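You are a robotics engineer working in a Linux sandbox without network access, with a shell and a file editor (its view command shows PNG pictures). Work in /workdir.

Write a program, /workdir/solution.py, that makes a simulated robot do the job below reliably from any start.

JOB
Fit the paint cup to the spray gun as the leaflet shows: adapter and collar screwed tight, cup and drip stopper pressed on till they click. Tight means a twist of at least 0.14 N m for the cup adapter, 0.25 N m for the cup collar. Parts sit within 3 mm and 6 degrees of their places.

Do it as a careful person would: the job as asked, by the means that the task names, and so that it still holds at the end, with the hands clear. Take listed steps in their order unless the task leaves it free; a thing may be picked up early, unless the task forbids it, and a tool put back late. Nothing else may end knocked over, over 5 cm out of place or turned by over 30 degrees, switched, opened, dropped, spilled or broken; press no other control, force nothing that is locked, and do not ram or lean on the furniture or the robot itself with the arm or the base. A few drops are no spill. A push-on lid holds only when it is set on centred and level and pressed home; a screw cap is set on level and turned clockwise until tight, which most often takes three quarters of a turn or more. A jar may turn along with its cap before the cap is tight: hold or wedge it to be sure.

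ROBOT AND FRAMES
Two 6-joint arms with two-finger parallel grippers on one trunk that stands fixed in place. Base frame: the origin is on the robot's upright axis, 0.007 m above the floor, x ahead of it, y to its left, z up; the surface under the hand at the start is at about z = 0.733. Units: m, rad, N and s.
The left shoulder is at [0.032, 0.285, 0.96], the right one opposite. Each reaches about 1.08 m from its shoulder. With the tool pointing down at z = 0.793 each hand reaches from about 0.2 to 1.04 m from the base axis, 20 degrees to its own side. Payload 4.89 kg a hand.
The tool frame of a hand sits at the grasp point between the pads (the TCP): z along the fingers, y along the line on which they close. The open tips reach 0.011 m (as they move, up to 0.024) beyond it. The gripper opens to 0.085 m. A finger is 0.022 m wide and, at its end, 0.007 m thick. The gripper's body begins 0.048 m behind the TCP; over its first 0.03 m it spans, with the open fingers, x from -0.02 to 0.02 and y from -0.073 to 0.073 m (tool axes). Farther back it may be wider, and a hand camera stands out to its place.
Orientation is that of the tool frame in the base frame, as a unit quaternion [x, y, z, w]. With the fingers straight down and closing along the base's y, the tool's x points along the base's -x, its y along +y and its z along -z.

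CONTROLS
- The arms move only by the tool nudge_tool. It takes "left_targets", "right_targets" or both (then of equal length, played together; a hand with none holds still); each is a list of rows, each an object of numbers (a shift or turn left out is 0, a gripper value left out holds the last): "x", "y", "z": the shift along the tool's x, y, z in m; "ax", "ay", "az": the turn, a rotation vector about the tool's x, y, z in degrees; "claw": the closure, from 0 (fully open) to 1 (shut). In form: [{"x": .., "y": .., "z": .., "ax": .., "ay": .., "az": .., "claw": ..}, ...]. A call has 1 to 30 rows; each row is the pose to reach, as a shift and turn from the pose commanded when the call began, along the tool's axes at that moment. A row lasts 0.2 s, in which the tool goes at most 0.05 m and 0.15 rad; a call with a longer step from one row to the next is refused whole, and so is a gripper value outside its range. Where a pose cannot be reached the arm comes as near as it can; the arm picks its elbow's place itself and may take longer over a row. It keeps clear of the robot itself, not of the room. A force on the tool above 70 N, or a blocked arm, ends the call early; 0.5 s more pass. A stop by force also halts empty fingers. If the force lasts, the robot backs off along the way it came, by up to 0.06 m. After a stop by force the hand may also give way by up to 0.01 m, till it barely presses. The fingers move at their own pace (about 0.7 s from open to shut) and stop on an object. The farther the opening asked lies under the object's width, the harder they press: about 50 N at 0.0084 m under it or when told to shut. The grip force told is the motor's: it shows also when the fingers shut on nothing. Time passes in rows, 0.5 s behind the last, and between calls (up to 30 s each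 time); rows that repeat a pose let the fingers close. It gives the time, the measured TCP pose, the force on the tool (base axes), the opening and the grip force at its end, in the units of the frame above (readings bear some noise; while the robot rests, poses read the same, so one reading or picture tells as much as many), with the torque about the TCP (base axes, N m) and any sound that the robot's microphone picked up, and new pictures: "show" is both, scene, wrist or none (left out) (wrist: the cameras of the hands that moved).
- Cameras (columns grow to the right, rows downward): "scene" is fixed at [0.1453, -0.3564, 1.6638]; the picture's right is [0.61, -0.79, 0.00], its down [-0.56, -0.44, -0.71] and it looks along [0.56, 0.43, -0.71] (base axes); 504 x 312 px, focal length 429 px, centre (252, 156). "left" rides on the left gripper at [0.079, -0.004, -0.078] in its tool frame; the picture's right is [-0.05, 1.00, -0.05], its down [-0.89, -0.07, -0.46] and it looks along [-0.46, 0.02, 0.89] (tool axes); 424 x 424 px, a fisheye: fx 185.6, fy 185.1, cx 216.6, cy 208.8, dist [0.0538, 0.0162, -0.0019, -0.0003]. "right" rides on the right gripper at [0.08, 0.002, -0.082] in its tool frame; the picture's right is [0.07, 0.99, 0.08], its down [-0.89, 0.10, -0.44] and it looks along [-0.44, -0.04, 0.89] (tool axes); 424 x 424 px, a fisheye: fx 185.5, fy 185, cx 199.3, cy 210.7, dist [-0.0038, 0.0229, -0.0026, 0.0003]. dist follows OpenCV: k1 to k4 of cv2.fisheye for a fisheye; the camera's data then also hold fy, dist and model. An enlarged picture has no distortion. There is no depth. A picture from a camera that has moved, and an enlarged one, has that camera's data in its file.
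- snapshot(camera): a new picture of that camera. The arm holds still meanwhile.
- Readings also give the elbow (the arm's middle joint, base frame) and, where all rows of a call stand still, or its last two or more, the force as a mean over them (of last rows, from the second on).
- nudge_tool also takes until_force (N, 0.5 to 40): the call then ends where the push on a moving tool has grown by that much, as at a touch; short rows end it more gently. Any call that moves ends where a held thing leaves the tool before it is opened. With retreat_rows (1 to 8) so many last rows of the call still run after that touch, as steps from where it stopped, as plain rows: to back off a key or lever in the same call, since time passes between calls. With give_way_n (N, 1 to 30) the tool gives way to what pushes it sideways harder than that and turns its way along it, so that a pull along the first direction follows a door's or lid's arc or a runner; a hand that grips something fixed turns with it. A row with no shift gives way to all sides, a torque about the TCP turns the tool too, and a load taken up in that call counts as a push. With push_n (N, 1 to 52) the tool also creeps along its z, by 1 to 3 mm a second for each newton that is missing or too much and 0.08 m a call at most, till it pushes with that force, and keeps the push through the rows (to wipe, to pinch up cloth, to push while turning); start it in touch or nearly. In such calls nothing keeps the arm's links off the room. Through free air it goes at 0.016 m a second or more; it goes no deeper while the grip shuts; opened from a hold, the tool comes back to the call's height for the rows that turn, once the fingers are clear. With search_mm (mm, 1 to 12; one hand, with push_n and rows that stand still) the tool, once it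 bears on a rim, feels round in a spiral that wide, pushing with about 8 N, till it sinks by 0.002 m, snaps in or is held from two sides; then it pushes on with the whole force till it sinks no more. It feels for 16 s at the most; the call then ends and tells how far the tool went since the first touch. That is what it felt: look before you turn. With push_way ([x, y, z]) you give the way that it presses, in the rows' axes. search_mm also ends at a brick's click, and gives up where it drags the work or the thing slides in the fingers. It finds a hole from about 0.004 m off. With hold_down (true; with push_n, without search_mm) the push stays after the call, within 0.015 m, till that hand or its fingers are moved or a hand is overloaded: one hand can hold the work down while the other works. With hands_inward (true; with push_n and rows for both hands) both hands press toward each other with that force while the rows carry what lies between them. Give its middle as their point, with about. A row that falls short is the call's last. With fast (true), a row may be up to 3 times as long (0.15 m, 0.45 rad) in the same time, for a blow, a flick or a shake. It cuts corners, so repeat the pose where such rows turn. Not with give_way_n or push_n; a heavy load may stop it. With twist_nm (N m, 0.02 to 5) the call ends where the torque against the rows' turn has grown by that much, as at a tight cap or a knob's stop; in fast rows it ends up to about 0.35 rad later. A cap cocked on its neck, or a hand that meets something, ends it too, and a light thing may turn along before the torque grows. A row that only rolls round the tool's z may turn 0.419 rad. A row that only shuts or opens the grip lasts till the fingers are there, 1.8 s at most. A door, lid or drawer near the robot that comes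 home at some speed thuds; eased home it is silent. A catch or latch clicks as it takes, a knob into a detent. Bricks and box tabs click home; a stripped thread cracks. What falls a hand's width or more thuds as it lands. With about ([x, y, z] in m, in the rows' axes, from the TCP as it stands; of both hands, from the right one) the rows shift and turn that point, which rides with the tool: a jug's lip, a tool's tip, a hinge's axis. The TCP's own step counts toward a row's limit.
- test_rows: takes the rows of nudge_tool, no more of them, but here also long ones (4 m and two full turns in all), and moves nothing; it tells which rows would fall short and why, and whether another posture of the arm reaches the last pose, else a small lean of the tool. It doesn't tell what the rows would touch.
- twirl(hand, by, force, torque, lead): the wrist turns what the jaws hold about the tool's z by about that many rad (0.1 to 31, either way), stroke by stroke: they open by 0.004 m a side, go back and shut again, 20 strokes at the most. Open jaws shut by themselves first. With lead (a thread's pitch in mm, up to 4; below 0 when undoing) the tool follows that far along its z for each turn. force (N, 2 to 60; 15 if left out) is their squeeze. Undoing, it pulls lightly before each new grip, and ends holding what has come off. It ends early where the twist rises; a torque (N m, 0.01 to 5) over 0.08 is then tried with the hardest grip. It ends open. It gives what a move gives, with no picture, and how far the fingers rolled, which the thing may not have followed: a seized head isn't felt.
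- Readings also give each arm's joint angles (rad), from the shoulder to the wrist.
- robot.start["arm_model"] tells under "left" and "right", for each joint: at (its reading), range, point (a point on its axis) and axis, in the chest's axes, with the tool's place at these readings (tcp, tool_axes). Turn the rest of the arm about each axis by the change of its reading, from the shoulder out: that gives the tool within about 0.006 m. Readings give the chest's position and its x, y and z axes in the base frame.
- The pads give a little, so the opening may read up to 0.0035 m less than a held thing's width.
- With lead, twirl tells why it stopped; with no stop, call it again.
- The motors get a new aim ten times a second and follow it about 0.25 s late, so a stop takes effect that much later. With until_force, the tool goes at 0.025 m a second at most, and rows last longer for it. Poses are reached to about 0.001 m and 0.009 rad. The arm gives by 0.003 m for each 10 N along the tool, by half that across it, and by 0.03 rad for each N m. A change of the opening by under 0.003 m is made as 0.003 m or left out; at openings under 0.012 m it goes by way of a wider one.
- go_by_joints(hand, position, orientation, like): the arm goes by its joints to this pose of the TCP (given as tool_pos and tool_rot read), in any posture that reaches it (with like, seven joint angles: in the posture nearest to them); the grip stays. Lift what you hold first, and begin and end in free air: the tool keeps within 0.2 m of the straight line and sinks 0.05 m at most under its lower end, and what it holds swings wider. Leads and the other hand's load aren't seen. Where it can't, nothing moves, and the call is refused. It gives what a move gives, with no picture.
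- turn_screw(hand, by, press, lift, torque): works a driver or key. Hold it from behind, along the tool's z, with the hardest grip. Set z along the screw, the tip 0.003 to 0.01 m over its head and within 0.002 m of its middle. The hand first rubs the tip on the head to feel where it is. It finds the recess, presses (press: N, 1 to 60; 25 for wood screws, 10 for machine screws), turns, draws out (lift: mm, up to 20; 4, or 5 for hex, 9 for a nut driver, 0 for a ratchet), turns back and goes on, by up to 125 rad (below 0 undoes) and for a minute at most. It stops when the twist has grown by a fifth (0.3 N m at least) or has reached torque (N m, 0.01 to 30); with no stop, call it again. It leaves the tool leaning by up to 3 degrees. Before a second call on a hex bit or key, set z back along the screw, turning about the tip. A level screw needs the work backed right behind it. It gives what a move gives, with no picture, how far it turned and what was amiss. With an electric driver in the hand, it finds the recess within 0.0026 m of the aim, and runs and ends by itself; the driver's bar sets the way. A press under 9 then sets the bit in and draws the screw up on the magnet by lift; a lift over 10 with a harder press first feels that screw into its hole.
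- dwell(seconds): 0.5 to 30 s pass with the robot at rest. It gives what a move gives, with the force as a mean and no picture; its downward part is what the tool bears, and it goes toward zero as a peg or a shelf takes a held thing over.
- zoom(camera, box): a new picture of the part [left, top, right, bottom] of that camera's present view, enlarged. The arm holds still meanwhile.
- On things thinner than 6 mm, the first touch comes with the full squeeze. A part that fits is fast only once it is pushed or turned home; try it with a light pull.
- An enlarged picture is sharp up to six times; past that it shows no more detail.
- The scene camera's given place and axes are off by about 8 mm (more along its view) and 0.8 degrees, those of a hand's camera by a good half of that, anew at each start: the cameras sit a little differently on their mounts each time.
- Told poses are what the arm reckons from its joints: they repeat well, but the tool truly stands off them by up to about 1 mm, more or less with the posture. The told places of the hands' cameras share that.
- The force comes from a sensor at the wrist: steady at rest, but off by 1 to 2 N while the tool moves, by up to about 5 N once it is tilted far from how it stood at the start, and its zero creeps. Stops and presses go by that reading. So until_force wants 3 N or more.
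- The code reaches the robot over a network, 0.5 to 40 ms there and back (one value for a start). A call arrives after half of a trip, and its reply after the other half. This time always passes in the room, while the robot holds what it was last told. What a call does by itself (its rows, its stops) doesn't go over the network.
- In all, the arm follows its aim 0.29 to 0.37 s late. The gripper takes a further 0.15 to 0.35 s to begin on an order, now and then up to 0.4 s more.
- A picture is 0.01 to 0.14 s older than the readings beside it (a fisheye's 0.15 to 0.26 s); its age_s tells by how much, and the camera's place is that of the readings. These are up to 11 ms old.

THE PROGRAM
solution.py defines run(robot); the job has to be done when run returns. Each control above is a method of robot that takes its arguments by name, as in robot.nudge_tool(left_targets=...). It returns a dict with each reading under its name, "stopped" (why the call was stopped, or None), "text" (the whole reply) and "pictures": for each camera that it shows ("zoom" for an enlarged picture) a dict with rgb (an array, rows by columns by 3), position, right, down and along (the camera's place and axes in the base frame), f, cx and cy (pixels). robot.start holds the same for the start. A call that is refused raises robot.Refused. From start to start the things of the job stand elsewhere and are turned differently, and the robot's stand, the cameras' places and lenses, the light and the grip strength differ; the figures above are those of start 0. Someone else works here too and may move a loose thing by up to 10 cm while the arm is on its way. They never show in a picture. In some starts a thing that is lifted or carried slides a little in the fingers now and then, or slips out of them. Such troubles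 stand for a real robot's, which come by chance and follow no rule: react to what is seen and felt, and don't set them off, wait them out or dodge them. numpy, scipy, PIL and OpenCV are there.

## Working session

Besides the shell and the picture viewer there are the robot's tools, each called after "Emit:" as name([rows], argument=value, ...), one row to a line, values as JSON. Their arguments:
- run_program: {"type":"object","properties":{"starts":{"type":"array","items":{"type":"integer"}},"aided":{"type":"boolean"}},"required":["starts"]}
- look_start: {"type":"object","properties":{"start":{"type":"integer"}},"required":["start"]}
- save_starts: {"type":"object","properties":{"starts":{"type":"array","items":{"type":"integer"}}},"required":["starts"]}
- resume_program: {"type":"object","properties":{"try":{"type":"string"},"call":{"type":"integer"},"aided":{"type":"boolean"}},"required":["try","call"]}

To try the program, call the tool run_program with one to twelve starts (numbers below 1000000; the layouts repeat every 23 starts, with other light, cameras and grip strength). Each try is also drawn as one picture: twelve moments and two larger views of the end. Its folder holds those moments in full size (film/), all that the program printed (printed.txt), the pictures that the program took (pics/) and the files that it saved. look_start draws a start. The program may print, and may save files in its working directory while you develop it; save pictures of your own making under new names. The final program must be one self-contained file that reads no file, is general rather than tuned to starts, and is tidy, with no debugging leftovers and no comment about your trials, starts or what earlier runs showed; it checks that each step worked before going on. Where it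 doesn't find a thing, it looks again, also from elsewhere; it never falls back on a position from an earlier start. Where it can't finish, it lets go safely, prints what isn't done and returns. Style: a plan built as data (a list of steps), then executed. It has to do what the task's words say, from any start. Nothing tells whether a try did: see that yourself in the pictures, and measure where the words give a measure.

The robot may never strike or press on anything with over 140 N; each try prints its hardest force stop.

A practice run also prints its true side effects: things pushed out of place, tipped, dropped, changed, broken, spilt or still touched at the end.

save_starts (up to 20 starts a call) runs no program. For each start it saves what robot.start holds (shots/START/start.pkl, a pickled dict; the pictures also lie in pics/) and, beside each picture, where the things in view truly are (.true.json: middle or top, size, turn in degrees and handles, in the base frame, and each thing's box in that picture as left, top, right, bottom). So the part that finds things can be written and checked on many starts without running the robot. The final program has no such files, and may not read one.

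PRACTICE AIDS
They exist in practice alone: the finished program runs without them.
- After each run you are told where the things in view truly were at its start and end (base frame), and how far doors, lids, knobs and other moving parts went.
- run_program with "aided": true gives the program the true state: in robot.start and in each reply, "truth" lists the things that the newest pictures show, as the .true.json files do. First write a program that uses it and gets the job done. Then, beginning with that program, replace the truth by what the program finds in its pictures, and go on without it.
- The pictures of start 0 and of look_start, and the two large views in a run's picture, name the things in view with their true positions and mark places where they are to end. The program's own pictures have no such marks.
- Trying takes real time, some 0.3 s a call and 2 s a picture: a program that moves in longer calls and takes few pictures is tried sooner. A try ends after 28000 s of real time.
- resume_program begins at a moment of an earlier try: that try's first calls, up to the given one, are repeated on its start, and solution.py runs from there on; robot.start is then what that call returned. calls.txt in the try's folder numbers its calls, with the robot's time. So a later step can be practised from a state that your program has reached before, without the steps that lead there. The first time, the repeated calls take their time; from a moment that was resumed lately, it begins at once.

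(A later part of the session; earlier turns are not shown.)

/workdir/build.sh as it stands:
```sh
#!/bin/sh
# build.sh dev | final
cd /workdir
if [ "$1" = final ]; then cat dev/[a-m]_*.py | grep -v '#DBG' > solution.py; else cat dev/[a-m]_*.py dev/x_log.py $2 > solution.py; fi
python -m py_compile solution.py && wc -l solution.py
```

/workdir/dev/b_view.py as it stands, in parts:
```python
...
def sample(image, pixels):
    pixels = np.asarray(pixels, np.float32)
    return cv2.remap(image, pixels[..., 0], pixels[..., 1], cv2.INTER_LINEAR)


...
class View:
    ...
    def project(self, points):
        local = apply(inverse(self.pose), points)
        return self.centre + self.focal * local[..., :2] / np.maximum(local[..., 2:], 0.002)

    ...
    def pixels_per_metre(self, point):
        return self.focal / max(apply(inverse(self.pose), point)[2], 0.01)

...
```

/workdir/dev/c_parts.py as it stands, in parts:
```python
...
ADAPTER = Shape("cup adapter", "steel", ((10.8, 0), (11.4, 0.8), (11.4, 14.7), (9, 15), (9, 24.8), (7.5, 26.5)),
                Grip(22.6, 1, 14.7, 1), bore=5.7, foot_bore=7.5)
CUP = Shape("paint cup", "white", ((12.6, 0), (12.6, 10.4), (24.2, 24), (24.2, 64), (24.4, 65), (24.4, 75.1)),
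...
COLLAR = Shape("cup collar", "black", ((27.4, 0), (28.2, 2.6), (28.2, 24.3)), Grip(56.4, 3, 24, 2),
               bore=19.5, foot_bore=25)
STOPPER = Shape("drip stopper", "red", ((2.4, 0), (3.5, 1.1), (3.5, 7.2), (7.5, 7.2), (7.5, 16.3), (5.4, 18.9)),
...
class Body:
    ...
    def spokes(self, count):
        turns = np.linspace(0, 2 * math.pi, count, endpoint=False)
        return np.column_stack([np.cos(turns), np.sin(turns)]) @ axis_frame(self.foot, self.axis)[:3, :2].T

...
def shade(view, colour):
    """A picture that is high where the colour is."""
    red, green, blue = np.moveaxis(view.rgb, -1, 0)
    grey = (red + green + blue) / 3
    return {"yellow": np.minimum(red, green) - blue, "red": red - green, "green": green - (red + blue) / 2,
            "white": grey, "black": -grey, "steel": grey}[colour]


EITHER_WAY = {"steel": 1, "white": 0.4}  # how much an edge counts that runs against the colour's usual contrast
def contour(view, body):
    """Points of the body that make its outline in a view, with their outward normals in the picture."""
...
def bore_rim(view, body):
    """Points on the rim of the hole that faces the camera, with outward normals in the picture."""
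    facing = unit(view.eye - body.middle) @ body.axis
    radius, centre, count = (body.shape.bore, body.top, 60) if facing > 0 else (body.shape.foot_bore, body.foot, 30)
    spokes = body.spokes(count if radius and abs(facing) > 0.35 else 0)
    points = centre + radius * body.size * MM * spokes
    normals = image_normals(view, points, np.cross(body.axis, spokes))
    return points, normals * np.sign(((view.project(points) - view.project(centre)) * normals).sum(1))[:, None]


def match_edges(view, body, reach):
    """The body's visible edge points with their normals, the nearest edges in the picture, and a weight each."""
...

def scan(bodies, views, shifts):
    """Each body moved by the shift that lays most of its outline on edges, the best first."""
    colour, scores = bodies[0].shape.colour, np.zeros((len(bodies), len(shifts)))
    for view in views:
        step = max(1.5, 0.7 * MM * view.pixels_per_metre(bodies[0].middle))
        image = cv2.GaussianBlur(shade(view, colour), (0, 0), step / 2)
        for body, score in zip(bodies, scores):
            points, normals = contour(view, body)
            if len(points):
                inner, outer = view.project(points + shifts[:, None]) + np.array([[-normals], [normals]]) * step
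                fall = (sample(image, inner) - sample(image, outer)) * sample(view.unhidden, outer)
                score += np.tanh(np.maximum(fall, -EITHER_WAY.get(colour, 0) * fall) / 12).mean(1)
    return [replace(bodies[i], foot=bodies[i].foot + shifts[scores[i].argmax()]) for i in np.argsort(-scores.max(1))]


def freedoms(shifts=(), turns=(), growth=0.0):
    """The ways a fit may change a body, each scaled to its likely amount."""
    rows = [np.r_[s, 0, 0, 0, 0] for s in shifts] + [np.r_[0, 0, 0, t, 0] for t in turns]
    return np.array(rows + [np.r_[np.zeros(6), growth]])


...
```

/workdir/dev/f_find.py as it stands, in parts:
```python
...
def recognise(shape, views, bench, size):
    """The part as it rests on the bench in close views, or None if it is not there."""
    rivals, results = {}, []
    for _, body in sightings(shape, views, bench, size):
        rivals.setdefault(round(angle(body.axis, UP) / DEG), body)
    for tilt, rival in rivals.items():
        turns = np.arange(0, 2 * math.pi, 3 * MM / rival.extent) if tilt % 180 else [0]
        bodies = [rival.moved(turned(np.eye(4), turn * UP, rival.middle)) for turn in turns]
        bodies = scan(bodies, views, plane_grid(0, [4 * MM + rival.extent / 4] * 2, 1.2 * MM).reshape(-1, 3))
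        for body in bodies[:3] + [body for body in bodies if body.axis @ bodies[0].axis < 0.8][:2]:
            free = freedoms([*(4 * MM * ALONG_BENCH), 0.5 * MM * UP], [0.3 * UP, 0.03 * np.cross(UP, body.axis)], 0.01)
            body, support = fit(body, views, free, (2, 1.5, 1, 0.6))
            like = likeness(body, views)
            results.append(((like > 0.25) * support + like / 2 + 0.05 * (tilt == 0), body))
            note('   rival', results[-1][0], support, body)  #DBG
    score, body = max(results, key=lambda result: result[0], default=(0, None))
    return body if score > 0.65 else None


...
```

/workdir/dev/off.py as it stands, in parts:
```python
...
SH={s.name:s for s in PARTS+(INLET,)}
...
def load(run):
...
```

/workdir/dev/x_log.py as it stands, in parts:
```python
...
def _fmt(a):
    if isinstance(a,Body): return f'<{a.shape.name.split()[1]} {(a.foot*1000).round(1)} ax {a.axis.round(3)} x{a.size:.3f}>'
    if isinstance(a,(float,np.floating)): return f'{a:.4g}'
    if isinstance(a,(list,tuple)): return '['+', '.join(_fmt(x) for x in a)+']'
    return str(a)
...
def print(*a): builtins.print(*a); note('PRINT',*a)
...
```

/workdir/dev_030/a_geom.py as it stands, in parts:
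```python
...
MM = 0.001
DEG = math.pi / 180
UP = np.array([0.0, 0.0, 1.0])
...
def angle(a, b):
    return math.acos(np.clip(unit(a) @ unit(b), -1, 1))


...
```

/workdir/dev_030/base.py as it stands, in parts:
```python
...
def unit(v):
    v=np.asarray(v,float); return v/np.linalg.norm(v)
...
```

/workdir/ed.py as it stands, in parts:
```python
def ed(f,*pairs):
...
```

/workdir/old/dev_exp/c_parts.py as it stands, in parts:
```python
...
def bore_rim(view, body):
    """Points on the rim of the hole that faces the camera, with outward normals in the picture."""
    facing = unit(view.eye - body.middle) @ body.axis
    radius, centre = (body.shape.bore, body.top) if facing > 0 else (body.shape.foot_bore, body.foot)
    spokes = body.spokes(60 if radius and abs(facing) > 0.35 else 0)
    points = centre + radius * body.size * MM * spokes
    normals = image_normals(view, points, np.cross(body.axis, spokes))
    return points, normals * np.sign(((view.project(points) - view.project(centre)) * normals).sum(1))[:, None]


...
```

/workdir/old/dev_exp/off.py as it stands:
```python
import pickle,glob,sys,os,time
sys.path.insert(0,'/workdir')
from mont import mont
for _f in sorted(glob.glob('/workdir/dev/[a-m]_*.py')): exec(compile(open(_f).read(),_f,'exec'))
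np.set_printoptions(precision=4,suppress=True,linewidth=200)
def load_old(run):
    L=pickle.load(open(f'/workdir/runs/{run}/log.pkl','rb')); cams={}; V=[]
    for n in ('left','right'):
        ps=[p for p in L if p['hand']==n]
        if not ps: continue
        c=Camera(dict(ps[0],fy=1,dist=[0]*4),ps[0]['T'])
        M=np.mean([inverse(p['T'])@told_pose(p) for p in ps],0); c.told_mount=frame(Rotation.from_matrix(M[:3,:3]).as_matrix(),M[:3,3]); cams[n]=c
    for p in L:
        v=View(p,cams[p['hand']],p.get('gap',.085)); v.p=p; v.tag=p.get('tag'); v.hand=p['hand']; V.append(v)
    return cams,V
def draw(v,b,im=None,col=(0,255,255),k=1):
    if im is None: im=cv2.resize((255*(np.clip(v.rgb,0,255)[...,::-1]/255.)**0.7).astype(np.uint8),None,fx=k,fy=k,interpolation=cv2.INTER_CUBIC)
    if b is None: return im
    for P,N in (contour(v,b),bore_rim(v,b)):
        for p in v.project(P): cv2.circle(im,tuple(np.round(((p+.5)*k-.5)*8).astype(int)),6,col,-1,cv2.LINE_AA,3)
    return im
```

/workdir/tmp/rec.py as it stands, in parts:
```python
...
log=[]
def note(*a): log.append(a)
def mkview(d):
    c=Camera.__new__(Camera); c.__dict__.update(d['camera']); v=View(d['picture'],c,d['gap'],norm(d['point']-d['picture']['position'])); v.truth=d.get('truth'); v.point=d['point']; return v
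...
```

```bash
cd /workdir && cat dev/x_log.py dev/off.py tmp/drop.py tmp/mkrec.py tmp/rec.py tmp/recv.py vw.py ed.py
```

```text
# ---------------------------------------------------------------- development only
import pickle, builtins, sys, time, traceback
np.set_printoptions(precision=4,suppress=True,linewidth=200)
_out=open('log.txt','w'); _pics=open('views.pkl','wb'); _T=[0,0,0]
def _fmt(a):
    if isinstance(a,Body): return f'<{a.shape.name.split()[1]} {(a.foot*1000).round(1)} ax {a.axis.round(3)} x{a.size:.3f}>'
    if isinstance(a,(float,np.floating)): return f'{a:.4g}'
    if isinstance(a,(list,tuple)): return '['+', '.join(_fmt(x) for x in a)+']'
    return str(a)
class _P(pickle.Pickler):
    def persistent_id(s,o):
        if isinstance(o,Shape): return ('shape',o.name)
        if isinstance(o,_Counted): return ('robot',0)
        if isinstance(o,View): return ('none',0)
        if isinstance(o,dict) and 'text' in o and 'time' in o: return ('reply',0)
        if isinstance(o,type) and globals().get(o.__name__) is o and o.__name__ in ('Cell','Hand','Arm','Camera','Body','Grip'): return ('class',o.__name__)
def note(*a):
    builtins.print(f'{_T[0]:6.1f} c{_T[2]} v{_T[1]-1}',*[_fmt(x) for x in a],file=_out,flush=True)
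    if a[0]=='STEP':
        with open(f'state{_T[2]}.pkl','wb') as f: _P(f).dump((a[1],sys._getframe(1).f_locals['cell']))
def print(*a): builtins.print(*a); note('PRINT',*a)
def note_reply(h):
    _T[0]=h.reply['time']
    for l in h.reply['text'].split('\n'):
        if not l.startswith(('time','left_','right_','chest')) and 'asked' not in l and 'joints allow' not in l: note('  !',l[:230])
def keep(**d): pickle.dump(d,_pics); _pics.flush()
def _plain(b): return None if b is None else (b.shape.name,b.foot,b.axis,b.size)
_view_init=View.__init__
def _logged(self,picture,camera,gap,distance):
    _view_init(self,picture,camera,gap,distance); f=sys._getframe(1); h=f.f_locals.get('self')
    tag=[x.name for x in traceback.extract_stack()[:-2] if not x.name.startswith('<')][-1]
    self.number=_T[1]; _T[1]+=1
    keep(kind='view',picture=dict(picture),hand=h.name,gap=gap,tag=tag,point=f.f_locals.get('point'),camera=dict(camera.__dict__),load=_plain(h.load),time=_T[0],truth=dict(_TRUE))
View.__init__=_logged
_fit=fit
def fit(body,views,*a,**k):
    r=_fit(body,views,*a,**k); keep(kind='fit',views=[v.number for v in views],before=_plain(body),after=_plain(r[0]),support=r[1]); return r
_TRUE={}
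def truth_of(_,b):
    t=_TRUE.get(b.shape.name)
    return '' if t is None else f"(true {((np.array(t['centre'])-b.middle)*1000).round(1)} tilt {t['tilt']}/{angle(b.axis,UP)/DEG:.0f})"
def _att(p):
    x=np.cross(p[:3,1],-UP); h=math.atan2(x[1],x[0])
    return f'(h {h/DEG%360:.0f} lean {math.atan2(p[:3,2]@level(h),-p[2,2])/DEG:.0f} roll {math.asin(p[2,1])/DEG:.0f})'
class _Counted:
    def __init__(s,r): s.r=r; s.start=r.start; s.Refused=r.Refused
    def __getattr__(s,n):
        def call(**k):
            r=getattr(s.r,n)(**k); _T[2]+=1
            if n=='zoom': _TRUE.clear(); _TRUE.update({t['name']:t for t in r.get('truth') or []})
            return r
        return call
_run=run
def run(robot):
    t=time.process_time()
    try: _run(_Counted(robot))
    finally: note('cpu',time.process_time()-t)
import pickle,glob,sys,os,time,json
sys.path.insert(0,'/workdir')
from mont import mont
VERB=[False]
def note(*a):
    if VERB[0]: print(*[_fmt(x) for x in a])
def note_reply(h): pass
def truth_of(*a): return ''
def _att(p):
    x=np.cross(p[:3,1],-UP); h=math.atan2(x[1],x[0])
    return f'(h {h/DEG%360:.0f} lean {math.atan2(p[:3,2]@level(h),-p[2,2])/DEG:.0f} roll {math.asin(p[2,1])/DEG:.0f})'
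for _f in sorted(glob.glob('/workdir/dev/[a-m]_*.py')): exec(compile(open(_f).read(),_f,'exec'))
np.set_printoptions(precision=4,suppress=True,linewidth=200)
def _fmt(a):
    if isinstance(a,Body): return f'<{a.shape.name.split()[1]} {(a.foot*1000).round(1)} ax {a.axis.round(3)} x{a.size:.3f}>'
    if isinstance(a,(float,np.floating)): return f'{a:.4g}'
    if isinstance(a,(list,tuple)): return '['+', '.join(_fmt(x) for x in a)+']'
    return str(a)
SH={s.name:s for s in PARTS+(INLET,)}
def unplain(b): return None if b is None else Body(SH[b[0]],*b[1:])
def load(run):
    f=open(f'/workdir/runs/{run}/views.pkl','rb'); V=[]; F=[]; cams={}
    while True:
        try: d=pickle.load(f)
        except Exception: break
        if d['kind']=='view':
            c=cams.setdefault(d['hand'],Camera.__new__(Camera)); c.__dict__.update(d['camera'])
            v=View(d['picture'],c,d['gap'],norm(d['point']-d['picture']['position'])); v.tag=d['tag']; v.hand=d['hand']; v.point=d['point']; v.load=unplain(d['load']); v.number=len(V); v.time=d['time']; v.truth=d.get('truth'); V.append(v)
        else: F.append(d)
    for h,c in cams.items():
        if getattr(c,'bench_colour',None) is None: c.bench_colour=np.median([v.rgb for v in V if v.hand==h][:12:2],axis=(0,1,2))
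    cor=pickle.load(open('/workdir/tmp/cor0.9.pkl','rb'))
    for h,c in cams.items(): c.correction=cor.get((run,h),c.correction)
    return cams,V,F
def truth(s):
    T={}
    for f in glob.glob(f'/workdir/shots/{s%23}/pics/*.true.json'):
        j=json.load(open(f)); j=j if isinstance(j,list) else j.get('things',j)
        for t in j: T[t['name']]=t
    return T
def draw(v,b,im=None,col=(0,255,255),k=1):
    if im is None: im=cv2.resize((255*(np.clip(v.rgb,0,255)[...,::-1]/255.)**0.7).astype(np.uint8),None,fx=k,fy=k,interpolation=cv2.INTER_CUBIC)
    if b is None: return im
    for P,N in (contour(v,b),bore_rim(v,b)):
        for p in v.project(P): cv2.circle(im,tuple(np.round(np.clip((p+.5)*k-.5,-9999,9999)*8).astype(int)),6,col,-1,cv2.LINE_AA,3)
    return im
def true_bodies(s,z):
    T=truth(s); B={}; k=SIZES.get(s%23,1)
    for sh in PARTS:
        if sh.name not in T: continue
        t=T[sh.name]; c=np.array(t['centre'])
        if t['tilt']<45: B[sh]=Body(sh,np.r_[c[:2],z],UP,k)
        else:
            ax=level(t['yaw']*DEG); B[sh]=Body(sh,np.r_[c[:2],z+sh.radius*k*MM]-ax*sh.height*k*MM/2,ax,k)
    return B
SIZES={s:max(truth(s)['paint cup']['size'])/.0751 for s in range(19) if 'paint cup' in truth(s)}
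def bench_of(run): return np.mean([float(l.split(' z ')[1].split()[0]) for l in open(f'/workdir/runs/{run}/log.txt') if ' cal ' in l][1::2])
def state(run,call=None):
    if call is None: call=max(int(f.split('state')[-1][:-4]) for f in glob.glob(f'/workdir/runs/{run}/state*.pkl'))
    s=int(run.split('start')[1]); f=f'/workdir/shots/{s}/start.pkl'
    start=pickle.load(open(f if os.path.exists(f) else '/workdir/shots/0/start.pkl','rb'))
    class U(pickle.Unpickler):
        def persistent_load(s,p): return dict(shape=lambda:SH[p[1]],robot=lambda:None,none=lambda:None,reply=lambda:start,**{'class':lambda:globals()[p[1]]})[p[0]]()
    text,cell=U(open(f'/workdir/runs/{run}/state{call}.pkl','rb')).load()
    return [st for st in PLAN if st.text==text][0],cell
def topview(cell,extra=(),k=700):
    im=np.full((int(.8*k),int(1.4*k),3),235,np.uint8)
    px=lambda p:(int((0.7+cell.middle-p[1])*k),int((1.3-p[0])*k))
    for p in cell.clutter[np.argsort(cell.clutter[:,2])]: cv2.circle(im,px(p),k//250,(int(215-380*math.sqrt(p[2]-cell.bench)),)*3,-1)
    for p in cell.gun_points[np.argsort(cell.gun_points[:,2])]: cv2.circle(im,px(p),1,(255,200-int((p[2]-cell.bench)*1400),100),-1)
    C=dict(yellow=(0,200,230),steel=(130,60,130),white=(200,150,200),green=(0,160,0),black=(0,0,0),red=(0,0,220))
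    for b in [*cell.loose.values(),*cell.fitted.values()]:
        for p in b.surface(): cv2.circle(im,px(p),1,C[b.shape.colour],-1)
    for p in extra: cv2.circle(im,px(p),2,(0,120,255),-1)
    return im
def mkview(d):
    c=Camera.__new__(Camera); c.__dict__.update(d['camera']); v=View(d['picture'],c,d['gap'],norm(d['point']-d['picture']['position'])); v.truth=d.get('truth'); v.point=d['point']; return v
def mkcell(s):
    class R: pass
    f=f'/workdir/shots/{s}/start.pkl'; r=R(); r.start=pickle.load(open(f if os.path.exists(f) else '/workdir/shots/0/start.pkl','rb')); cell=Cell(r)
    d=pickle.load(open(f'/workdir/tmp/sur/{s}.pkl','rb')); cell.bench=d['bench']; cell.views=[mkview(x) for x in d['views']]
    cell.middle=np.mean([v.point[1] for v in cell.views])
    cell.survey=lambda:None
    def mi(hand,near): hand.inlet=near.copy()
    cell.measure_inlet=mi; look_round(cell,None); return cell

# stress test: open the fingers somewhere on the way, once for some of the parts
_follow=Hand.follow; _dropped=set(); _rng=[]
def _dropping(self,poses,gap=None):
    if not _rng: _rng.append(np.random.default_rng(int(abs(self.pose[0,3])*1e6)+SEED))
    if self.load and self.load.shape not in _dropped and sys._getframe(1).f_code.co_name=='travel':
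        _dropped.add(self.load.shape)
        if _rng[0].random()<SHARE:
            k=int(len(poses)*_rng[0].random()**2); _nt=self.robot.nudge_tool; n=[0]; shape=self.load.shape
            class R:
                def nudge_tool(s,**kw):
                    rows=kw[self.name+'_targets']
                    for r in rows:
                        if n[0]>=k: r['claw']=float(np.interp(self.load.width+0.006,*OPENINGS))
                        n[0]+=1
                    return _nt(**kw)
            robot,self.robot=self.robot,R()
            try: _follow(self,poses[:k+6],gap)
            finally: self.robot=robot; note('DROP',shape.name,k,len(poses),self.held)
            self.set_gap(0.0); raise Setback('dropped for the test')
    return _follow(self,poses,gap)
Hand.follow=_dropping; SHARE=0.45; SEED=1
# collect the examine pairs with truth into one compact data set
exec(open('dev/off.py').read())
for R in sys.argv[1:]:
  out=[]
  for d in sorted(glob.glob(f'runs/{R}_start*')):
    f=open(d+'/views.pkl','rb'); raw=[]; F=[]
    while True:
        try: x=pickle.load(f)
        except Exception: break
        (raw if x['kind']=='view' else F).append(x)
    done=set(); size=[float(l.split()[4]) for l in open(d+'/log.txt') if ' size ' in l][0]; z=[float(l.split()[6]) for l in open(d+'/log.txt') if ' size ' in l][0]
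    for x in F:
        n=x['views']
        if len(n)!=2 or n[0] in done or raw[n[0]]['tag'] not in('examine','look_twice') or x['before'][1][2]>z+.1: continue
        done.add(n[0]); out.append(dict(run=d[5:],n=n,views=[raw[i] for i in n],name=x['before'][0],size=size,bench=z))
  pickle.dump(out,open(f'tmp/pairs{R}.pkl','wb')); print(R,len(out))
exec(open('dev/off.py').read())
log=[]
def note(*a): log.append(a)
def mkview(d):
    c=Camera.__new__(Camera); c.__dict__.update(d['camera']); v=View(d['picture'],c,d['gap'],norm(d['point']-d['picture']['position'])); v.truth=d.get('truth'); v.point=d['point']; return v
if __name__=='__main__':
  R={}; T={}
  for run in sys.argv[1].split(','):
   for e in pickle.load(open(f'tmp/pairs{run}.pkl','rb')):
    if len(sys.argv)>2 and not any(n in e['name'].split()[1] for n in sys.argv[2:]): continue
    V=[mkview(d) for d in e['views']]; log.clear(); t0=time.time(); r=recognise(SH[e['name']],V,e['bench'],e['size']); T.setdefault(e['name'],[]).append(time.time()-t0)
    t=(V[0].truth or {}).get(e['name']); log.sort(key=lambda a:-a[1]); ident=f"[{e['run'][:3]}_{e['run'][9:]}:{e['n'][0]}]"
    there=t and norm(np.array(t['centre'])-V[0].point)<.02
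    key=(e['name'].split()[1],'+' if there else '-' if t else '?')
    if not log:
        if there: R.setdefault(key,[]).append('none'+ident)
        continue
    b=log[0][3]; second=max([a[1] for a in log if angle(a[3].axis,b.axis)>.3],default=0)
    err=norm(np.array(t['centre'])-b.middle) if t else 0
    if t and not there and err<.003: key=(key[0],'+edge')
    bad=there and (err>.003 or abs(t['tilt']-angle(b.axis,UP)/DEG)>10)
    R.setdefault(key,[]).append(f'{log[0][1]*100:.0f}/{second*100:.0f}'+(f'!{err/MM:.0f}' if bad else '')+(ident if bad or (there and log[0][1]<.85) or (key[1]=='-' and log[0][1]>.6) else ''))
  for k,r in sorted(R.items()): print(*k,*r)
  print({k:round(np.mean(v),1) for k,v in T.items()})
__name__='x'; exec(open('tmp/rec.py').read())
ims=[];lab=[]; P={}
for a in sys.argv[1:]:
    r,n=a.split(':'); run,s=r.split('_')
    if run not in P: P={run:pickle.load(open(f'tmp/pairs{run}.pkl','rb'))}
    e=[e for e in P[run] if e['run']==f'{run}_start{s}' and e['n'][0]==int(n)][0]
    V=[mkview(d) for d in e['views']]; log.clear(); recognise(SH[e['name']],V,e['bench'],e['size']); log.sort(key=lambda a:-a[1]); b=log[0][3]
    for v in V:
        im=draw(v,b,k=2); c=(v.project(b.middle)*2).astype(int); h=int(min(424,2.8*b.extent*v.pixels_per_metre(b.middle))); c=np.clip(c,h,848-h)
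        ims.append(cv2.resize(im[c[1]-h:c[1]+h,c[0]-h:c[0]+h],(424,424))); lab.append(f'{a} {log[0][1]:.2f} {log[0][2]:.2f}')
cv2.imwrite('tmp/a.png',mont(ims,4,.8,lab))
# vw.py run:n,n,n run:n ... [cols] [scale] -> tmp/a.png with the last fit drawn on each view
exec(open('/workdir/dev/off.py').read())
ims=[];lab=[]; opt=[a for a in sys.argv[1:] if ':' not in a]
for a in sys.argv[1:]:
    if ':' not in a: continue
    run,ns=a.split(':'); cams,V,F=load(run)
    for n in ns.split(','):
        raw=n.endswith('r'); n=int(n.rstrip('r')); v=V[n]; fs=[f for f in F if n in f['views']]; im=draw(v,None)
        if fs and not raw:
            f=max(fs,key=lambda f:f['support']); draw(v,unplain(f['after']),im)
        ims.append(im); lab.append(f'{run} {n} {v.tag} '+(f"{f['support']:.2f}" if fs and not raw else ''))
cv2.imwrite('/workdir/tmp/a.png',mont(ims,int(opt[0]) if opt else 4,float(opt[1]) if len(opt)>1 else 0.9,lab))
def ed(f,*pairs):
    f='/workdir/dev/'+f; s=open(f).read()
    for a,b in zip(pairs[::2],pairs[1::2]):
        if isinstance(a,tuple):
            i=s.index(a[0]); j=s.index(a[1],i) if a[1] else len(s); s=s[:i]+b+s[j:]
        else:
            assert s.count(a)==1,(f,s.count(a),a); s=s.replace(a,b)
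    open(f,'w').write(s)
```

```bash
cd /workdir && ./build.sh dev && nproc && free -g | head -2 && time python tmp/mkrec.py 031 && time python tmp/rec.py 027,030,031 adapter collar
```

```text
1900 solution.py
2
               total        used        free      shared  buff/cache   available
Mem:               3           0           3           0           0           3
031 209
adapter + 118/59 103/58 80/64[027_12:62] 108/66 107/60 112/67 117/62 117/72 118/62 116/59 104/60 99/57 92/61 120/68 110/58 105/62 95/75 99/65 100/72 108/61 80/66[030_7:89] 82/71[030_7:93] 81/69[030_7:97] 72/67[030_7:119] 107/68 109/62 92/60 105/63 114/65 115/62 58/44[031_15:62] 53/41[031_15:88] 74/51[031_15:110] 98/74 120/64 91/66 102/62 75/66[031_17:56] 102/71 114/64 65/50[031_18:56] 73/57[031_18:76] 88/71 112/57 106/63 62/59!3[031_2:56] 73/52[031_2:78] 86/64 96/65 105/60 95/68
adapter - 25/17 31/27 42/33 52/46 41/41 41/41 5/0 27/17 35/31 15/11 42/38 37/31 34/31 32/28 27/14 24/23 24/10 24/23 7/7 25/17 47/36 31/29 41/32 25/22 5/0 41/38 13/9 12/6 42/39 43/38 38/33 5/0 12/7 13/12 38/33 43/38 21/21 36/34 42/41 10/7 40/33 42/40 22/20 13/11 43/32 24/21 12/12 22/19 12/10 42/32 21/17 33/31 14/10 5/0 13/12 7/6 5/1 9/9 26/7 11/9 35/34 31/30 5/1 39/37 39/32 11/11 37/36 34/34 35/35 45/35 38/37 35/35 37/35 37/29 31/30 43/42 37/35 17/8 47/41 5/0 38/37 12/9 42/38 5/5 40/40 1/-2 41/38 41/35 45/44 35/31 50/42 34/33 39/36 50/47 39/32 35/33 37/33 34/30 15/11 38/36 42/39 46/36 40/37 36/33 37/36 41/10 40/37 32/8
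adapter ? 109/73 117/76 5/0 110/68 86/68 81/69 95/70 89/74 88/68 109/79
collar + 130/101 132/103 129/99 133/91 113/103 127/99 129/88 120/100 123/103 132/98 107/102 131/99 128/108 119/102 115/112 130/100 126/108 126/105 128/109 126/103 134/101 133/88 118/104 115/109!3[031_16:146] 113/105!2[031_16:170] 112/108!2[031_16:178] 113/98!1[031_16:186] 111/102 135/105 129/105 131/93 129/98 117/99 113/88
collar - 33/31 17/12 14/7 7/7 52/48 10/5 7/5 4/4 11/11 5/0 3/3 50/49 5/3 14/10 34/34 3/3 48/35 10/10 43/42 15/7 51/50 5/4 59/59 5/0 52/50 15/10 38/15 54/38 39/37
collar ? 109/106
{'cup adapter': np.float64(0.6), 'cup collar': np.float64(0.8)}
real	0m2.041s
user	0m0.773s
sys	0m1.372s

real	2m38.572s
user	2m37.257s
sys	0m1.188s
```

```bash
cd /workdir && python tmp/recv.py 031_15:62 031_15:88 031_18:56 031_2:56 030_7:119 031_17:56
```

```text
(no output)
```

View /workdir/tmp/a.png

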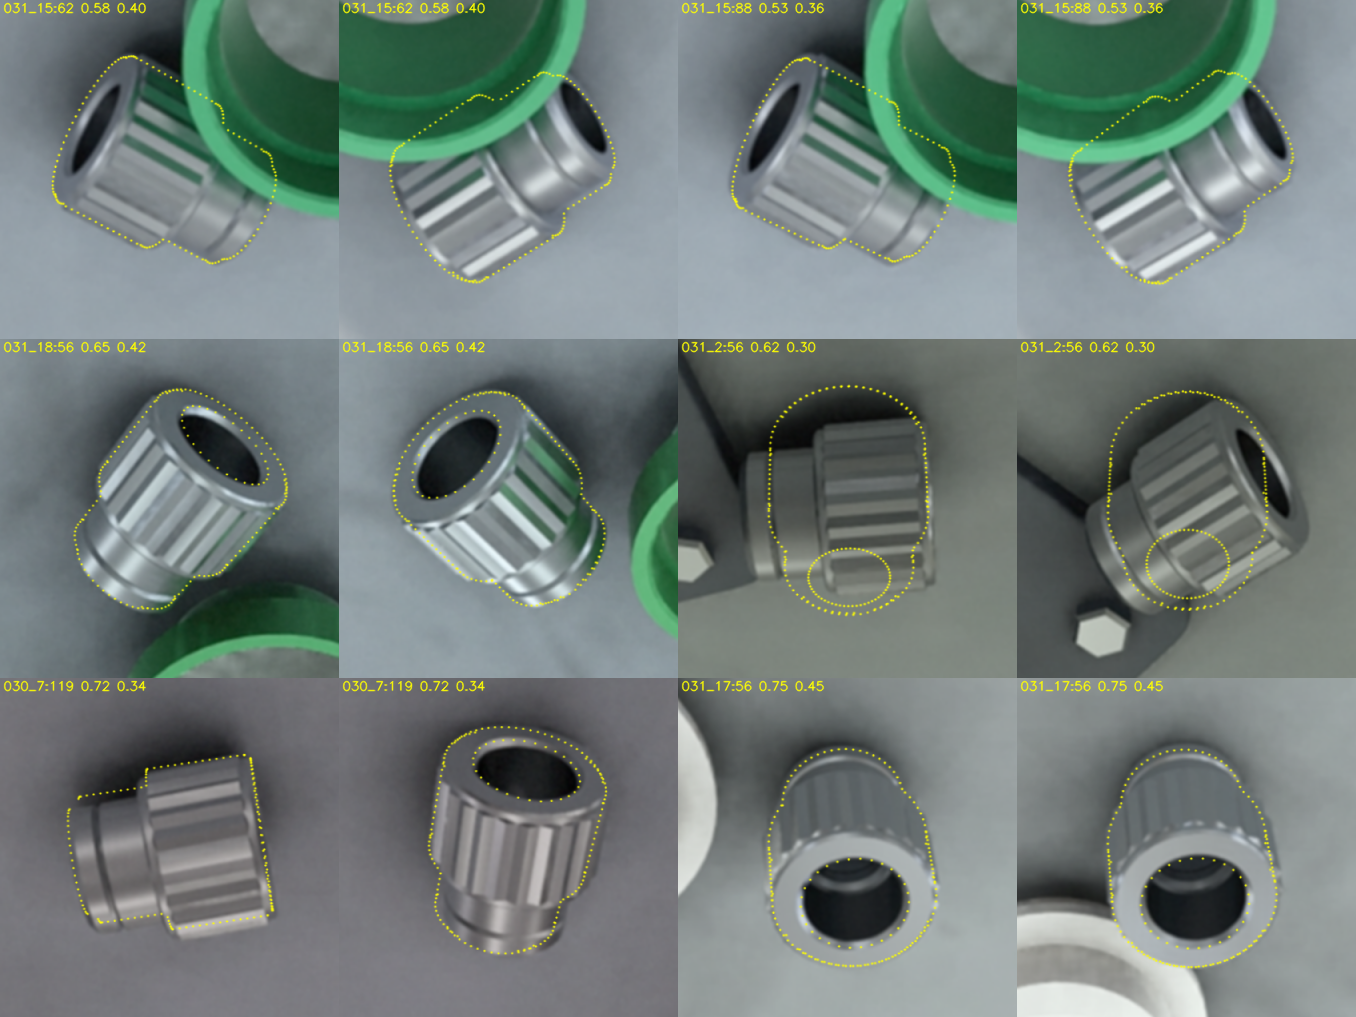

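```bash
cd /workdir && python - <<'E'
import pickle
P=pickle.load(open('tmp/pairs031.pkl','rb'))
for e in P:
    if 'collar' in e['name']:
        t=(e['views'][0].get('truth') or {}).get(e['name'])
        if t: print(e['run'],e['n'],t['tilt'],end=' | ')
E
python tmp/recv.py 031_16:146 031_16:186 031_16:138 031_18:122 2>&1 | tail -1
```

```text
031_start10 [103, 104] 0 | 031_start10 [111, 112] 0 | 031_start11 [80, 81] 0 | 031_start11 [88, 89] 44 | 031_start11 [90, 91] 44 | 031_start11 [108, 109] 44 | 031_start11 [110, 111] 44 | 031_start11 [112, 113] 44 | 031_start11 [136, 137] 44 | 031_start11 [144, 145] 44 | 031_start11 [162, 163] 44 | 031_start11 [172, 173] 44 | 031_start11 [174, 175] 44 | 031_start11 [194, 195] 44 | 031_start11 [216, 217] 44 | 031_start11 [218, 219] 44 | 031_start11 [220, 221] 44 | 031_start11 [228, 229] 44 | 031_start11 [246, 247] 44 | 031_start12 [112, 113] 0 | 031_start12 [120, 121] 33 | 031_start12 [122, 123] 33 | 031_start12 [166, 167] 33 | 031_start12 [168, 169] 33 | 031_start12 [192, 193] 33 | 031_start12 [238, 239] 33 | 031_start12 [240, 241] 33 | 031_start12 [242, 243] 33 | 031_start12 [266, 267] 33 | 031_start12 [268, 269] 33 | 031_start12 [306, 307] 33 | 031_start13 [112, 113] 0 | 031_start14 [92, 93] 0 | 031_start16 [120, 121] 0 | 031_start16 [126, 127] 180 | 031_start16 [128, 129] 180 | 031_start16 [146, 147] 180 | 031_start16 [170, 171] 180 | 031_start16 [178, 179] 180 | 031_start16 [186, 187] 180 | 031_start16 [231, 232] 90 | 031_start17 [115, 116] 0 | 031_start17 [121, 122] 0 | 031_start18 [109, 110] 0 | 031_start18 [117, 118] 0 | 031_start18 [137, 138] 0 | 031_start18 [143, 144] 0 | IndexError: list index out of range
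```

```bash
cd /workdir && python tmp/recv.py 031_16:146 031_16:186 031_16:120 031_18:137 031_16:231 031_17:121 2>&1 | tail -1
```

```text
(no output)
```

View /workdir/tmp/a.png

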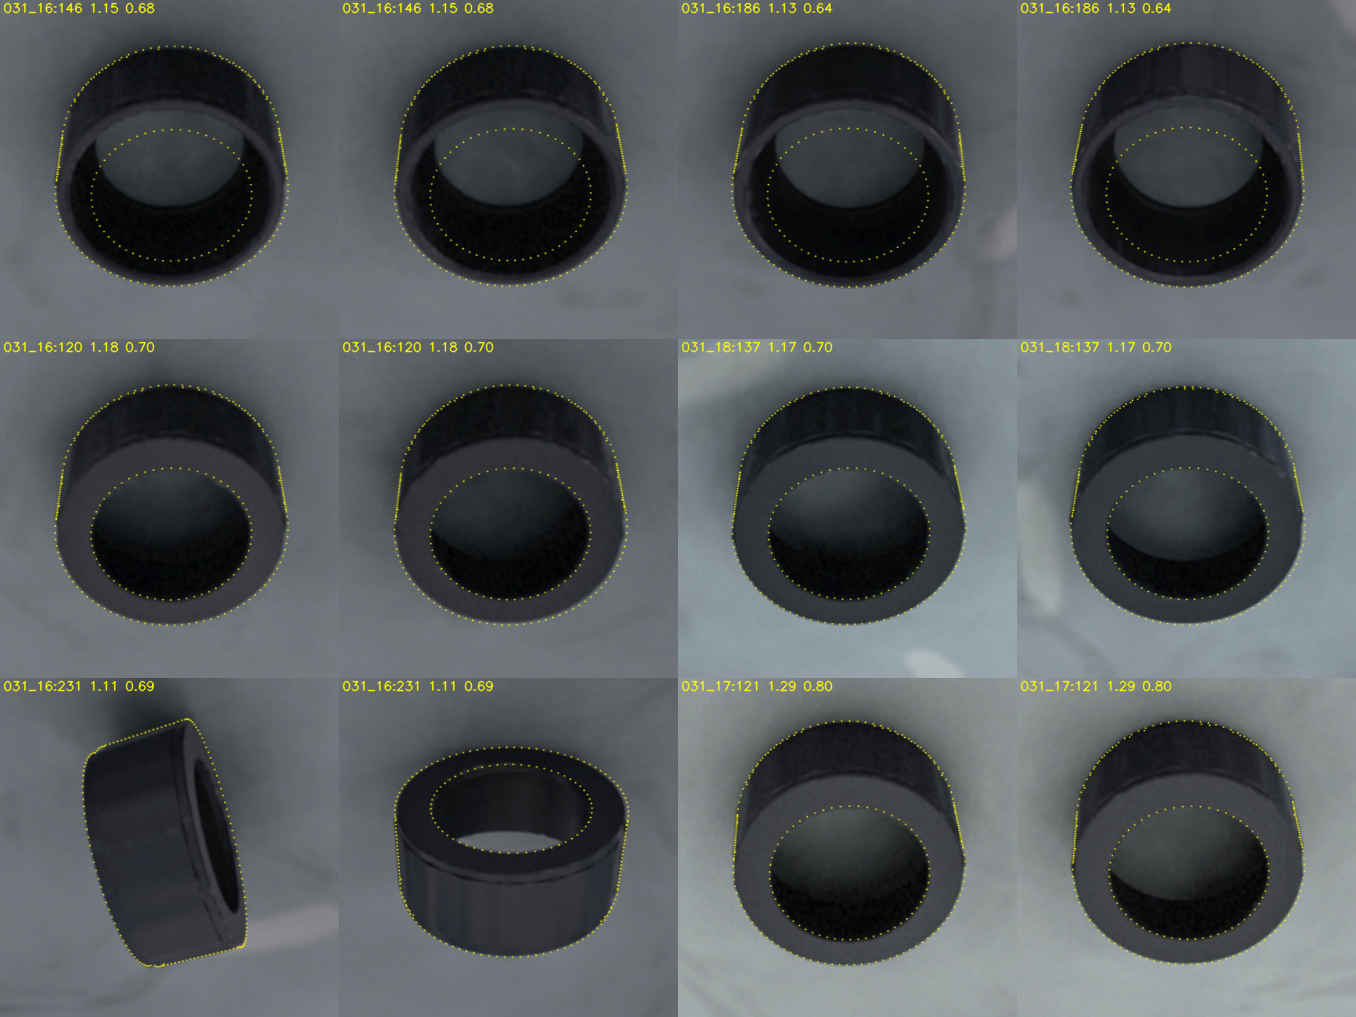

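```bash
cd /workdir && cat > tmp/bore.py <<'E'
__name__='x'; exec(open('tmp/rec.py').read())
P=pickle.load(open('tmp/pairs031.pkl','rb'))+pickle.load(open('tmp/pairs030.pkl','rb'))
def get(a):
    r,n=a.split(':'); run,s=r.split('_')
    return [e for e in P if e['run']==f'{run}_start{s}' and e['n'][0]==int(n)][0]
for a,tilt,radii in (('031_16:146',180,np.arange(22,27,.4)),('031_16:186',180,np.arange(22,27,.4)),('031_18:56',90,np.arange(5,8.6,.3)),('031_17:56',180,np.arange(5,8.6,.3)),('030_7:119',90,np.arange(5,8.6,.3))):
    e=get(a); V=[mkview(d) for d in e['views']]; log.clear(); recognise(SH[e['name']],V,e['bench'],e['size']); log.sort(key=lambda a:-a[1])
    b=[l[3] for l in log if abs(angle(l[3].axis,UP)/DEG-tilt)<10][0]
    for v in V:
        if unit(v.eye-b.middle)@b.axis>-.35: continue
        g=v.rgb.mean(-1)
        print(a,'r',radii[0],radii[1]-radii[0],[int(np.median(sample(g,[v.project(b.foot+r*b.size*MM*b.spokes(60))]))) for r in radii])
    for l in log[:3]:
        b=l[3]; print('   ',_fmt(l[1:]), [ (len(contour(v,b)[0]),len(bore_rim(v,b)[0]), match_edges(v,b,.0006)[3][-30:].mean().round(2)) for v in V])
E
python tmp/bore.py
```

```text
031_16:146 r 22.0 0.3999999999999986 [3, 3, 3, 3, 5, 8, 12, 15, 18, 23, 25, 26, 25]
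031_16:146 r 22.0 0.3999999999999986 [3, 3, 4, 5, 9, 13, 16, 18, 20, 22, 24, 25, 26]
    [1.152, 0.678, <collar [ 690.3 -211.6  745.8] ax [0. 0. 1.] x1.023>] [(163, 60, np.float32(0.3)), (165, 60, np.float32(0.49))]
    [1.088, 0.6567, <collar [ 690.6 -211.6  771.3] ax [ 0. -0. -1.] x1.024>] [(155, 30, np.float32(0.81)), (153, 30, np.float32(0.81))]
    [0.4547, 0.1796, <collar [ 663.3 -211.   775.3] ax [ 1.    -0.028 -0.002] x1.024>] [(148, 0, np.float32(0.03)), (146, 30, np.float32(0.44))]
031_16:186 r 22.0 0.3999999999999986 [3, 3, 3, 4, 4, 10, 17, 18, 21, 24, 24, 23, 23]
031_16:186 r 22.0 0.3999999999999986 [5, 5, 5, 5, 8, 12, 16, 20, 21, 22, 26, 26, 26]
    [1.129, 0.6398, <collar [671.6   3.1 746.4] ax [0. 0. 1.] x1.024>] [(164, 60, np.float32(0.31)), (162, 60, np.float32(0.43))]
    [0.9833, 0.5368, <collar [671.7   2.5 771.5] ax [ 0.  0. -1.] x1.025>] [(155, 30, np.float32(0.84)), (157, 30, np.float32(0.8))]
    [0.4284, 0.1447, <collar [668.7   5.5 775.2] ax [-0.075  0.997  0.007] x1.029>] [(179, 0, np.float32(0.12)), (149, 60, np.float32(0.28))]
031_18:56 r 5.0 0.2999999999999998 [10, 11, 12, 13, 20, 48, 60, 61, 62, 65, 63, 61]
031_18:56 r 5.0 0.2999999999999998 [8, 8, 9, 11, 15, 17, 27, 50, 70, 76, 77, 78]
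    [0.6546, 0.4249, <adapter [699.1 188.4 758.2] ax [ 0.885 -0.466 -0.001] x1.108>] [(143, 30, np.float32(0.65)), (150, 30, np.float32(0.96))]
    [0.6278, 0.4056, <adapter [699.  188.1 758.1] ax [ 0.903 -0.429 -0.002] x1.107>] [(144, 30, np.float32(0.67)), (152, 30, np.float32(0.99))]
    [0.5677, 0.3577, <adapter [698.4 188.1 758.3] ax [ 0.924 -0.382 -0.006] x1.102>] [(144, 30, np.float32(0.62)), (144, 30, np.float32(0.86))]
031_17:56 r 5.0 0.2999999999999998 [12, 12, 12, 12, 14, 20, 38, 61, 76, 111, 136, 141]
031_17:56 r 5.0 0.2999999999999998 [11, 11, 12, 14, 17, 23, 41, 69, 85, 111, 133, 144]
    [0.754, 0.4465, <adapter [818.5 226.6 767.1] ax [ 0.  0. -1.] x1.017>] [(135, 30, np.float32(0.99)), (134, 30, np.float32(0.83))]
    [0.656, 0.2815, <adapter [819.1 227.6 740.2] ax [0. 0. 1.] x1.014>] [(148, 60, np.float32(0.41)), (141, 60, np.float32(0.49))]
    [0.5636, 0.3264, <adapter [820.8 234.7 751.7] ax [-0.038 -0.999  0.003] x1.016>] [(143, 0, np.float32(0.25)), (141, 0, np.float32(0.41))]
030_7:119 r 5.0 0.2999999999999998 [6, 7, 7, 8, 8, 12, 18, 28, 41, 51, 55, 57]
    [0.7151, 0.3423, <adapter [ 615.7 -154.   756.4] ax [ 0.8   -0.6   -0.006] x1.088>] [(159, 0, np.float32(0.71)), (145, 30, np.float32(0.96))]
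    [0.7066, 0.3376, <adapter [ 615.6 -154.7  756.6] ax [ 0.849 -0.528  0.001] x1.088>] [(138, 0, np.float32(0.93)), (147, 30, np.float32(0.92))]
    [0.6728, 0.2551, <adapter [ 625.1 -163.5  744.1] ax [0. 0. 1.] x1.092>] [(134, 60, np.float32(0.53)), (137, 60, np.float32(0.74))]
```

```bash
cd /workdir && cp -r dev dev_031 && python - <<'E'
from ed import ed
ed('c_parts.py','bore=5.7, foot_bore=7.5','bore=5.7, foot_bore=6.8','bore=19.5, foot_bore=25)','bore=19.5, foot_bore=24.1)',
'''    radius, centre, count = (body.shape.bore, body.top, 60) if facing > 0 else (body.shape.foot_bore, body.foot, 30)
    spokes = body.spokes(count if radius and abs(facing) > 0.35 else 0)
''','''    radius, centre = (body.shape.bore, body.top) if facing > 0 else (body.shape.foot_bore, body.foot)
    spokes = body.spokes(60 if radius and abs(facing) > 0.25 else 0)
''',
('def scan(','def freedoms('),'''def hollowness(view, body, shifts=np.zeros((1, 3))):
    """For each shift of the body, how clearly its bore is darker than the rim round it: from 0 to 1."""
    points, normals = bore_rim(view, body)
    if not len(points):
        return np.zeros(len(shifts))
    step = max(1.5, MM * view.pixels_per_metre(body.middle))
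    inner, outer = view.project(points + shifts[:, None]) + np.array([[-normals], [normals]]) * step
    grey = np.log(view.rgb.mean(-1) + 6)
    contrast = (sample(grey, outer) - sample(grey, inner)) * sample(view.unhidden, inner)
    return np.percentile(contrast, 65, axis=1).clip(0, 1)


def scan(bodies, views, shifts):
    """Each body moved by the shift that lays most of its outline on edges, the best first."""
    colour, scores = bodies[0].shape.colour, np.zeros((len(bodies), len(shifts)))
    for view in views:
        step = max(1.5, 0.7 * MM * view.pixels_per_metre(bodies[0].middle))
        image = cv2.GaussianBlur(shade(view, colour), (0, 0), step / 2)
        for body, score in zip(bodies, scores):
            points, normals = contour(view, body)
            if len(points):
                inner, outer = view.project(points + shifts[:, None]) + np.array([[-normals], [normals]]) * step
                fall = (sample(image, inner) - sample(image, outer)) * sample(view.unhidden, outer)
                score += np.tanh(np.maximum(fall, -EITHER_WAY.get(colour, 0) * fall) / 12).mean(1)
                score += 0.3 * hollowness(view, body, shifts)
    return [replace(bodies[i], foot=bodies[i].foot + shifts[scores[i].argmax()]) for i in np.argsort(-scores.max(1))]


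''')
ed('f_find.py','''            results.append(((like > 0.25) * support + like / 2 + 0.05 * (tilt == 0), body))
            note('   rival', results[-1][0], support, body)  #DBG''',
'''            hollow = max(hollowness(view, body)[0] for view in views)
            results.append(((like > 0.25) * (support + 0.3 * hollow) + like / 2 + 0.03 * (tilt == 0), body))
            note('   rival', results[-1][0], support, body, like, hollow)  #DBG''')
E
(python tmp/rec.py 027,030,031 adapter > tmp/o1.txt &  python tmp/rec.py 027,030,031 collar lid sieve > tmp/o2.txt; wait); cat tmp/o1.txt tmp/o2.txt
```

```text
adapter + 146/70 131/72 120/73 135/67 137/77 139/75 145/74 145/75 146/71 145/75 132/73 132/70 118/85 149/73 140/66 133/70 129/95 129/92 130/97 136/70 118/88 111/88 112/91 112/88 136/73 141/69 124/69 133/72 143/69 143/71 93/69 92/78 104/79 131/95 148/72 121/93 129/83 103/94 131/99 142/64 96/77 103/77 118/99 140/71 134/67 92/72 102/81 117/87 107/92 138/69 125/76
adapter - 24/15 59/31 45/33 45/39 42/40 42/40 3/0 27/15 34/30 13/11 41/39 41/12 40/34 62/32[027_10:116] 28/12 24/24 51/15 25/23 6/5 59/23 63/35[027_10:147] 51/32 44/29 27/26 3/0 56/44 11/9 10/7 56/39 42/39 42/36 3/0 10/7 12/11 38/33 42/37 23/22 36/30 41/40 28/12 48/40 41/40 23/22 11/11 55/36 25/24 12/10 23/22 11/10 55/33 30/24 39/35 12/10 3/0 12/11 7/7 3/1 12/9 7/3 12/10 53/42 46/41 1/0 49/44 59/48 33/28 48/41 34/32 35/33 51/50 43/36 58/57 55/51 58/37 49/46 59/43 55/34 15/11 55/39 3/0 65/54[030_12:162] 11/10 53/47 5/3 41/41 5/-0 60/58 64/57[030_12:214] 49/46 57/43 51/43 59/52 45/42 45/41 35/34 62/57[030_7:67] 52/41 54/49 24/11 62/50[030_7:101] 59/38 50/39 68/60[031_15:84] 69/49[031_15:86] 55/35 12/12 35/10 44/38
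adapter ? 138/77 145/80 3/0 137/76 116/88 113/88 119/95 116/88 111/85 137/76
{'cup adapter': np.float64(0.9)}
collar + 158/93 160/94 157/91 161/84 113/103 155/91 157/82 120/101 124/103 160/90 113/102 159/91 156/98 142/101 117/103 158/92 154/95 154/96 156/101 154/95 162/93 161/82 146/96 139/114 137/112 134/111 133/113 116/97 163/97 157/97 159/86 157/90 145/91 141/81
collar - 60/53[031_11:88] 15/12 29/26 7/6 53/14 8/5 5/5 4/3 11/10 3/0 3/-1 50/49 3/3 12/10 43/3 3/3 48/34 11/10 41/41 13/7 51/50 4/3 59/59 3/0 49/47 13/10 44/13 52/37 49/44
collar ? 137/105
lid + 172/66 170/55 169/53 167/52 166/54 169/53 167/54 148/58 158/50 119/71 123/80 129/76 118/73 109/76 127/72 169/54 158/53 167/49 170/53 170/51 170/55 170/68 168/51 169/54 141/52 166/58 112/67 104/54 132/74 122/53 129/57 169/53 169/52 163/52 166/52 167/54 132/67 116/44 133/57 171/52 171/63 165/55 52/51!9[031_15:165] 58/57!8[031_15:185] 70/50!11[031_15:205] 72/52!11[031_15:211] 67/50!11[031_15:231] 59/54!8[031_15:257] 73/54!10[031_15:277] 49/48!8[031_15:283] 58/52!8[031_15:301] 48/46!8[031_15:307] 52/48!9[031_15:325] 56/53!7[031_15:345] 166/53 166/52 154/48 117/40 164/52 160/53 166/50
lid - 3/0 0/0 27/25 6/6 0/0 29/27 8/5 3/0 8/5 23/3 3/0 3/0 33/13 3/0 3/0 14/12 3/0 3/0 3/0 3/0 3/0 11/3 28/9 7/5 3/0 12/9 3/0 3/0 36/26 10/10 39/30 3/0 3/0 5/3 36/30 3/0 36/30 3/0 37/13 22/3 3/0 27/3 21/3 39/30 37/27
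lid ? 158/51 164/55
sieve + 162/88 162/91 159/83 151/93 160/82 149/90 160/93 163/90 162/90 150/87 157/93 136/86 148/69 160/72 155/76 157/67 155/70 145/74 155/73 162/87 146/77 161/94 147/86 155/92 153/89 144/51 156/94 146/89 160/88 159/89 158/88 161/89 151/76 160/87 147/91 135/74 161/93 161/93
sieve +edge 3/0
sieve ? 160/85
{'cup sieve': np.float64(1.7), 'cup lid': np.float64(0.8), 'cup collar': np.float64(1.2)}
```

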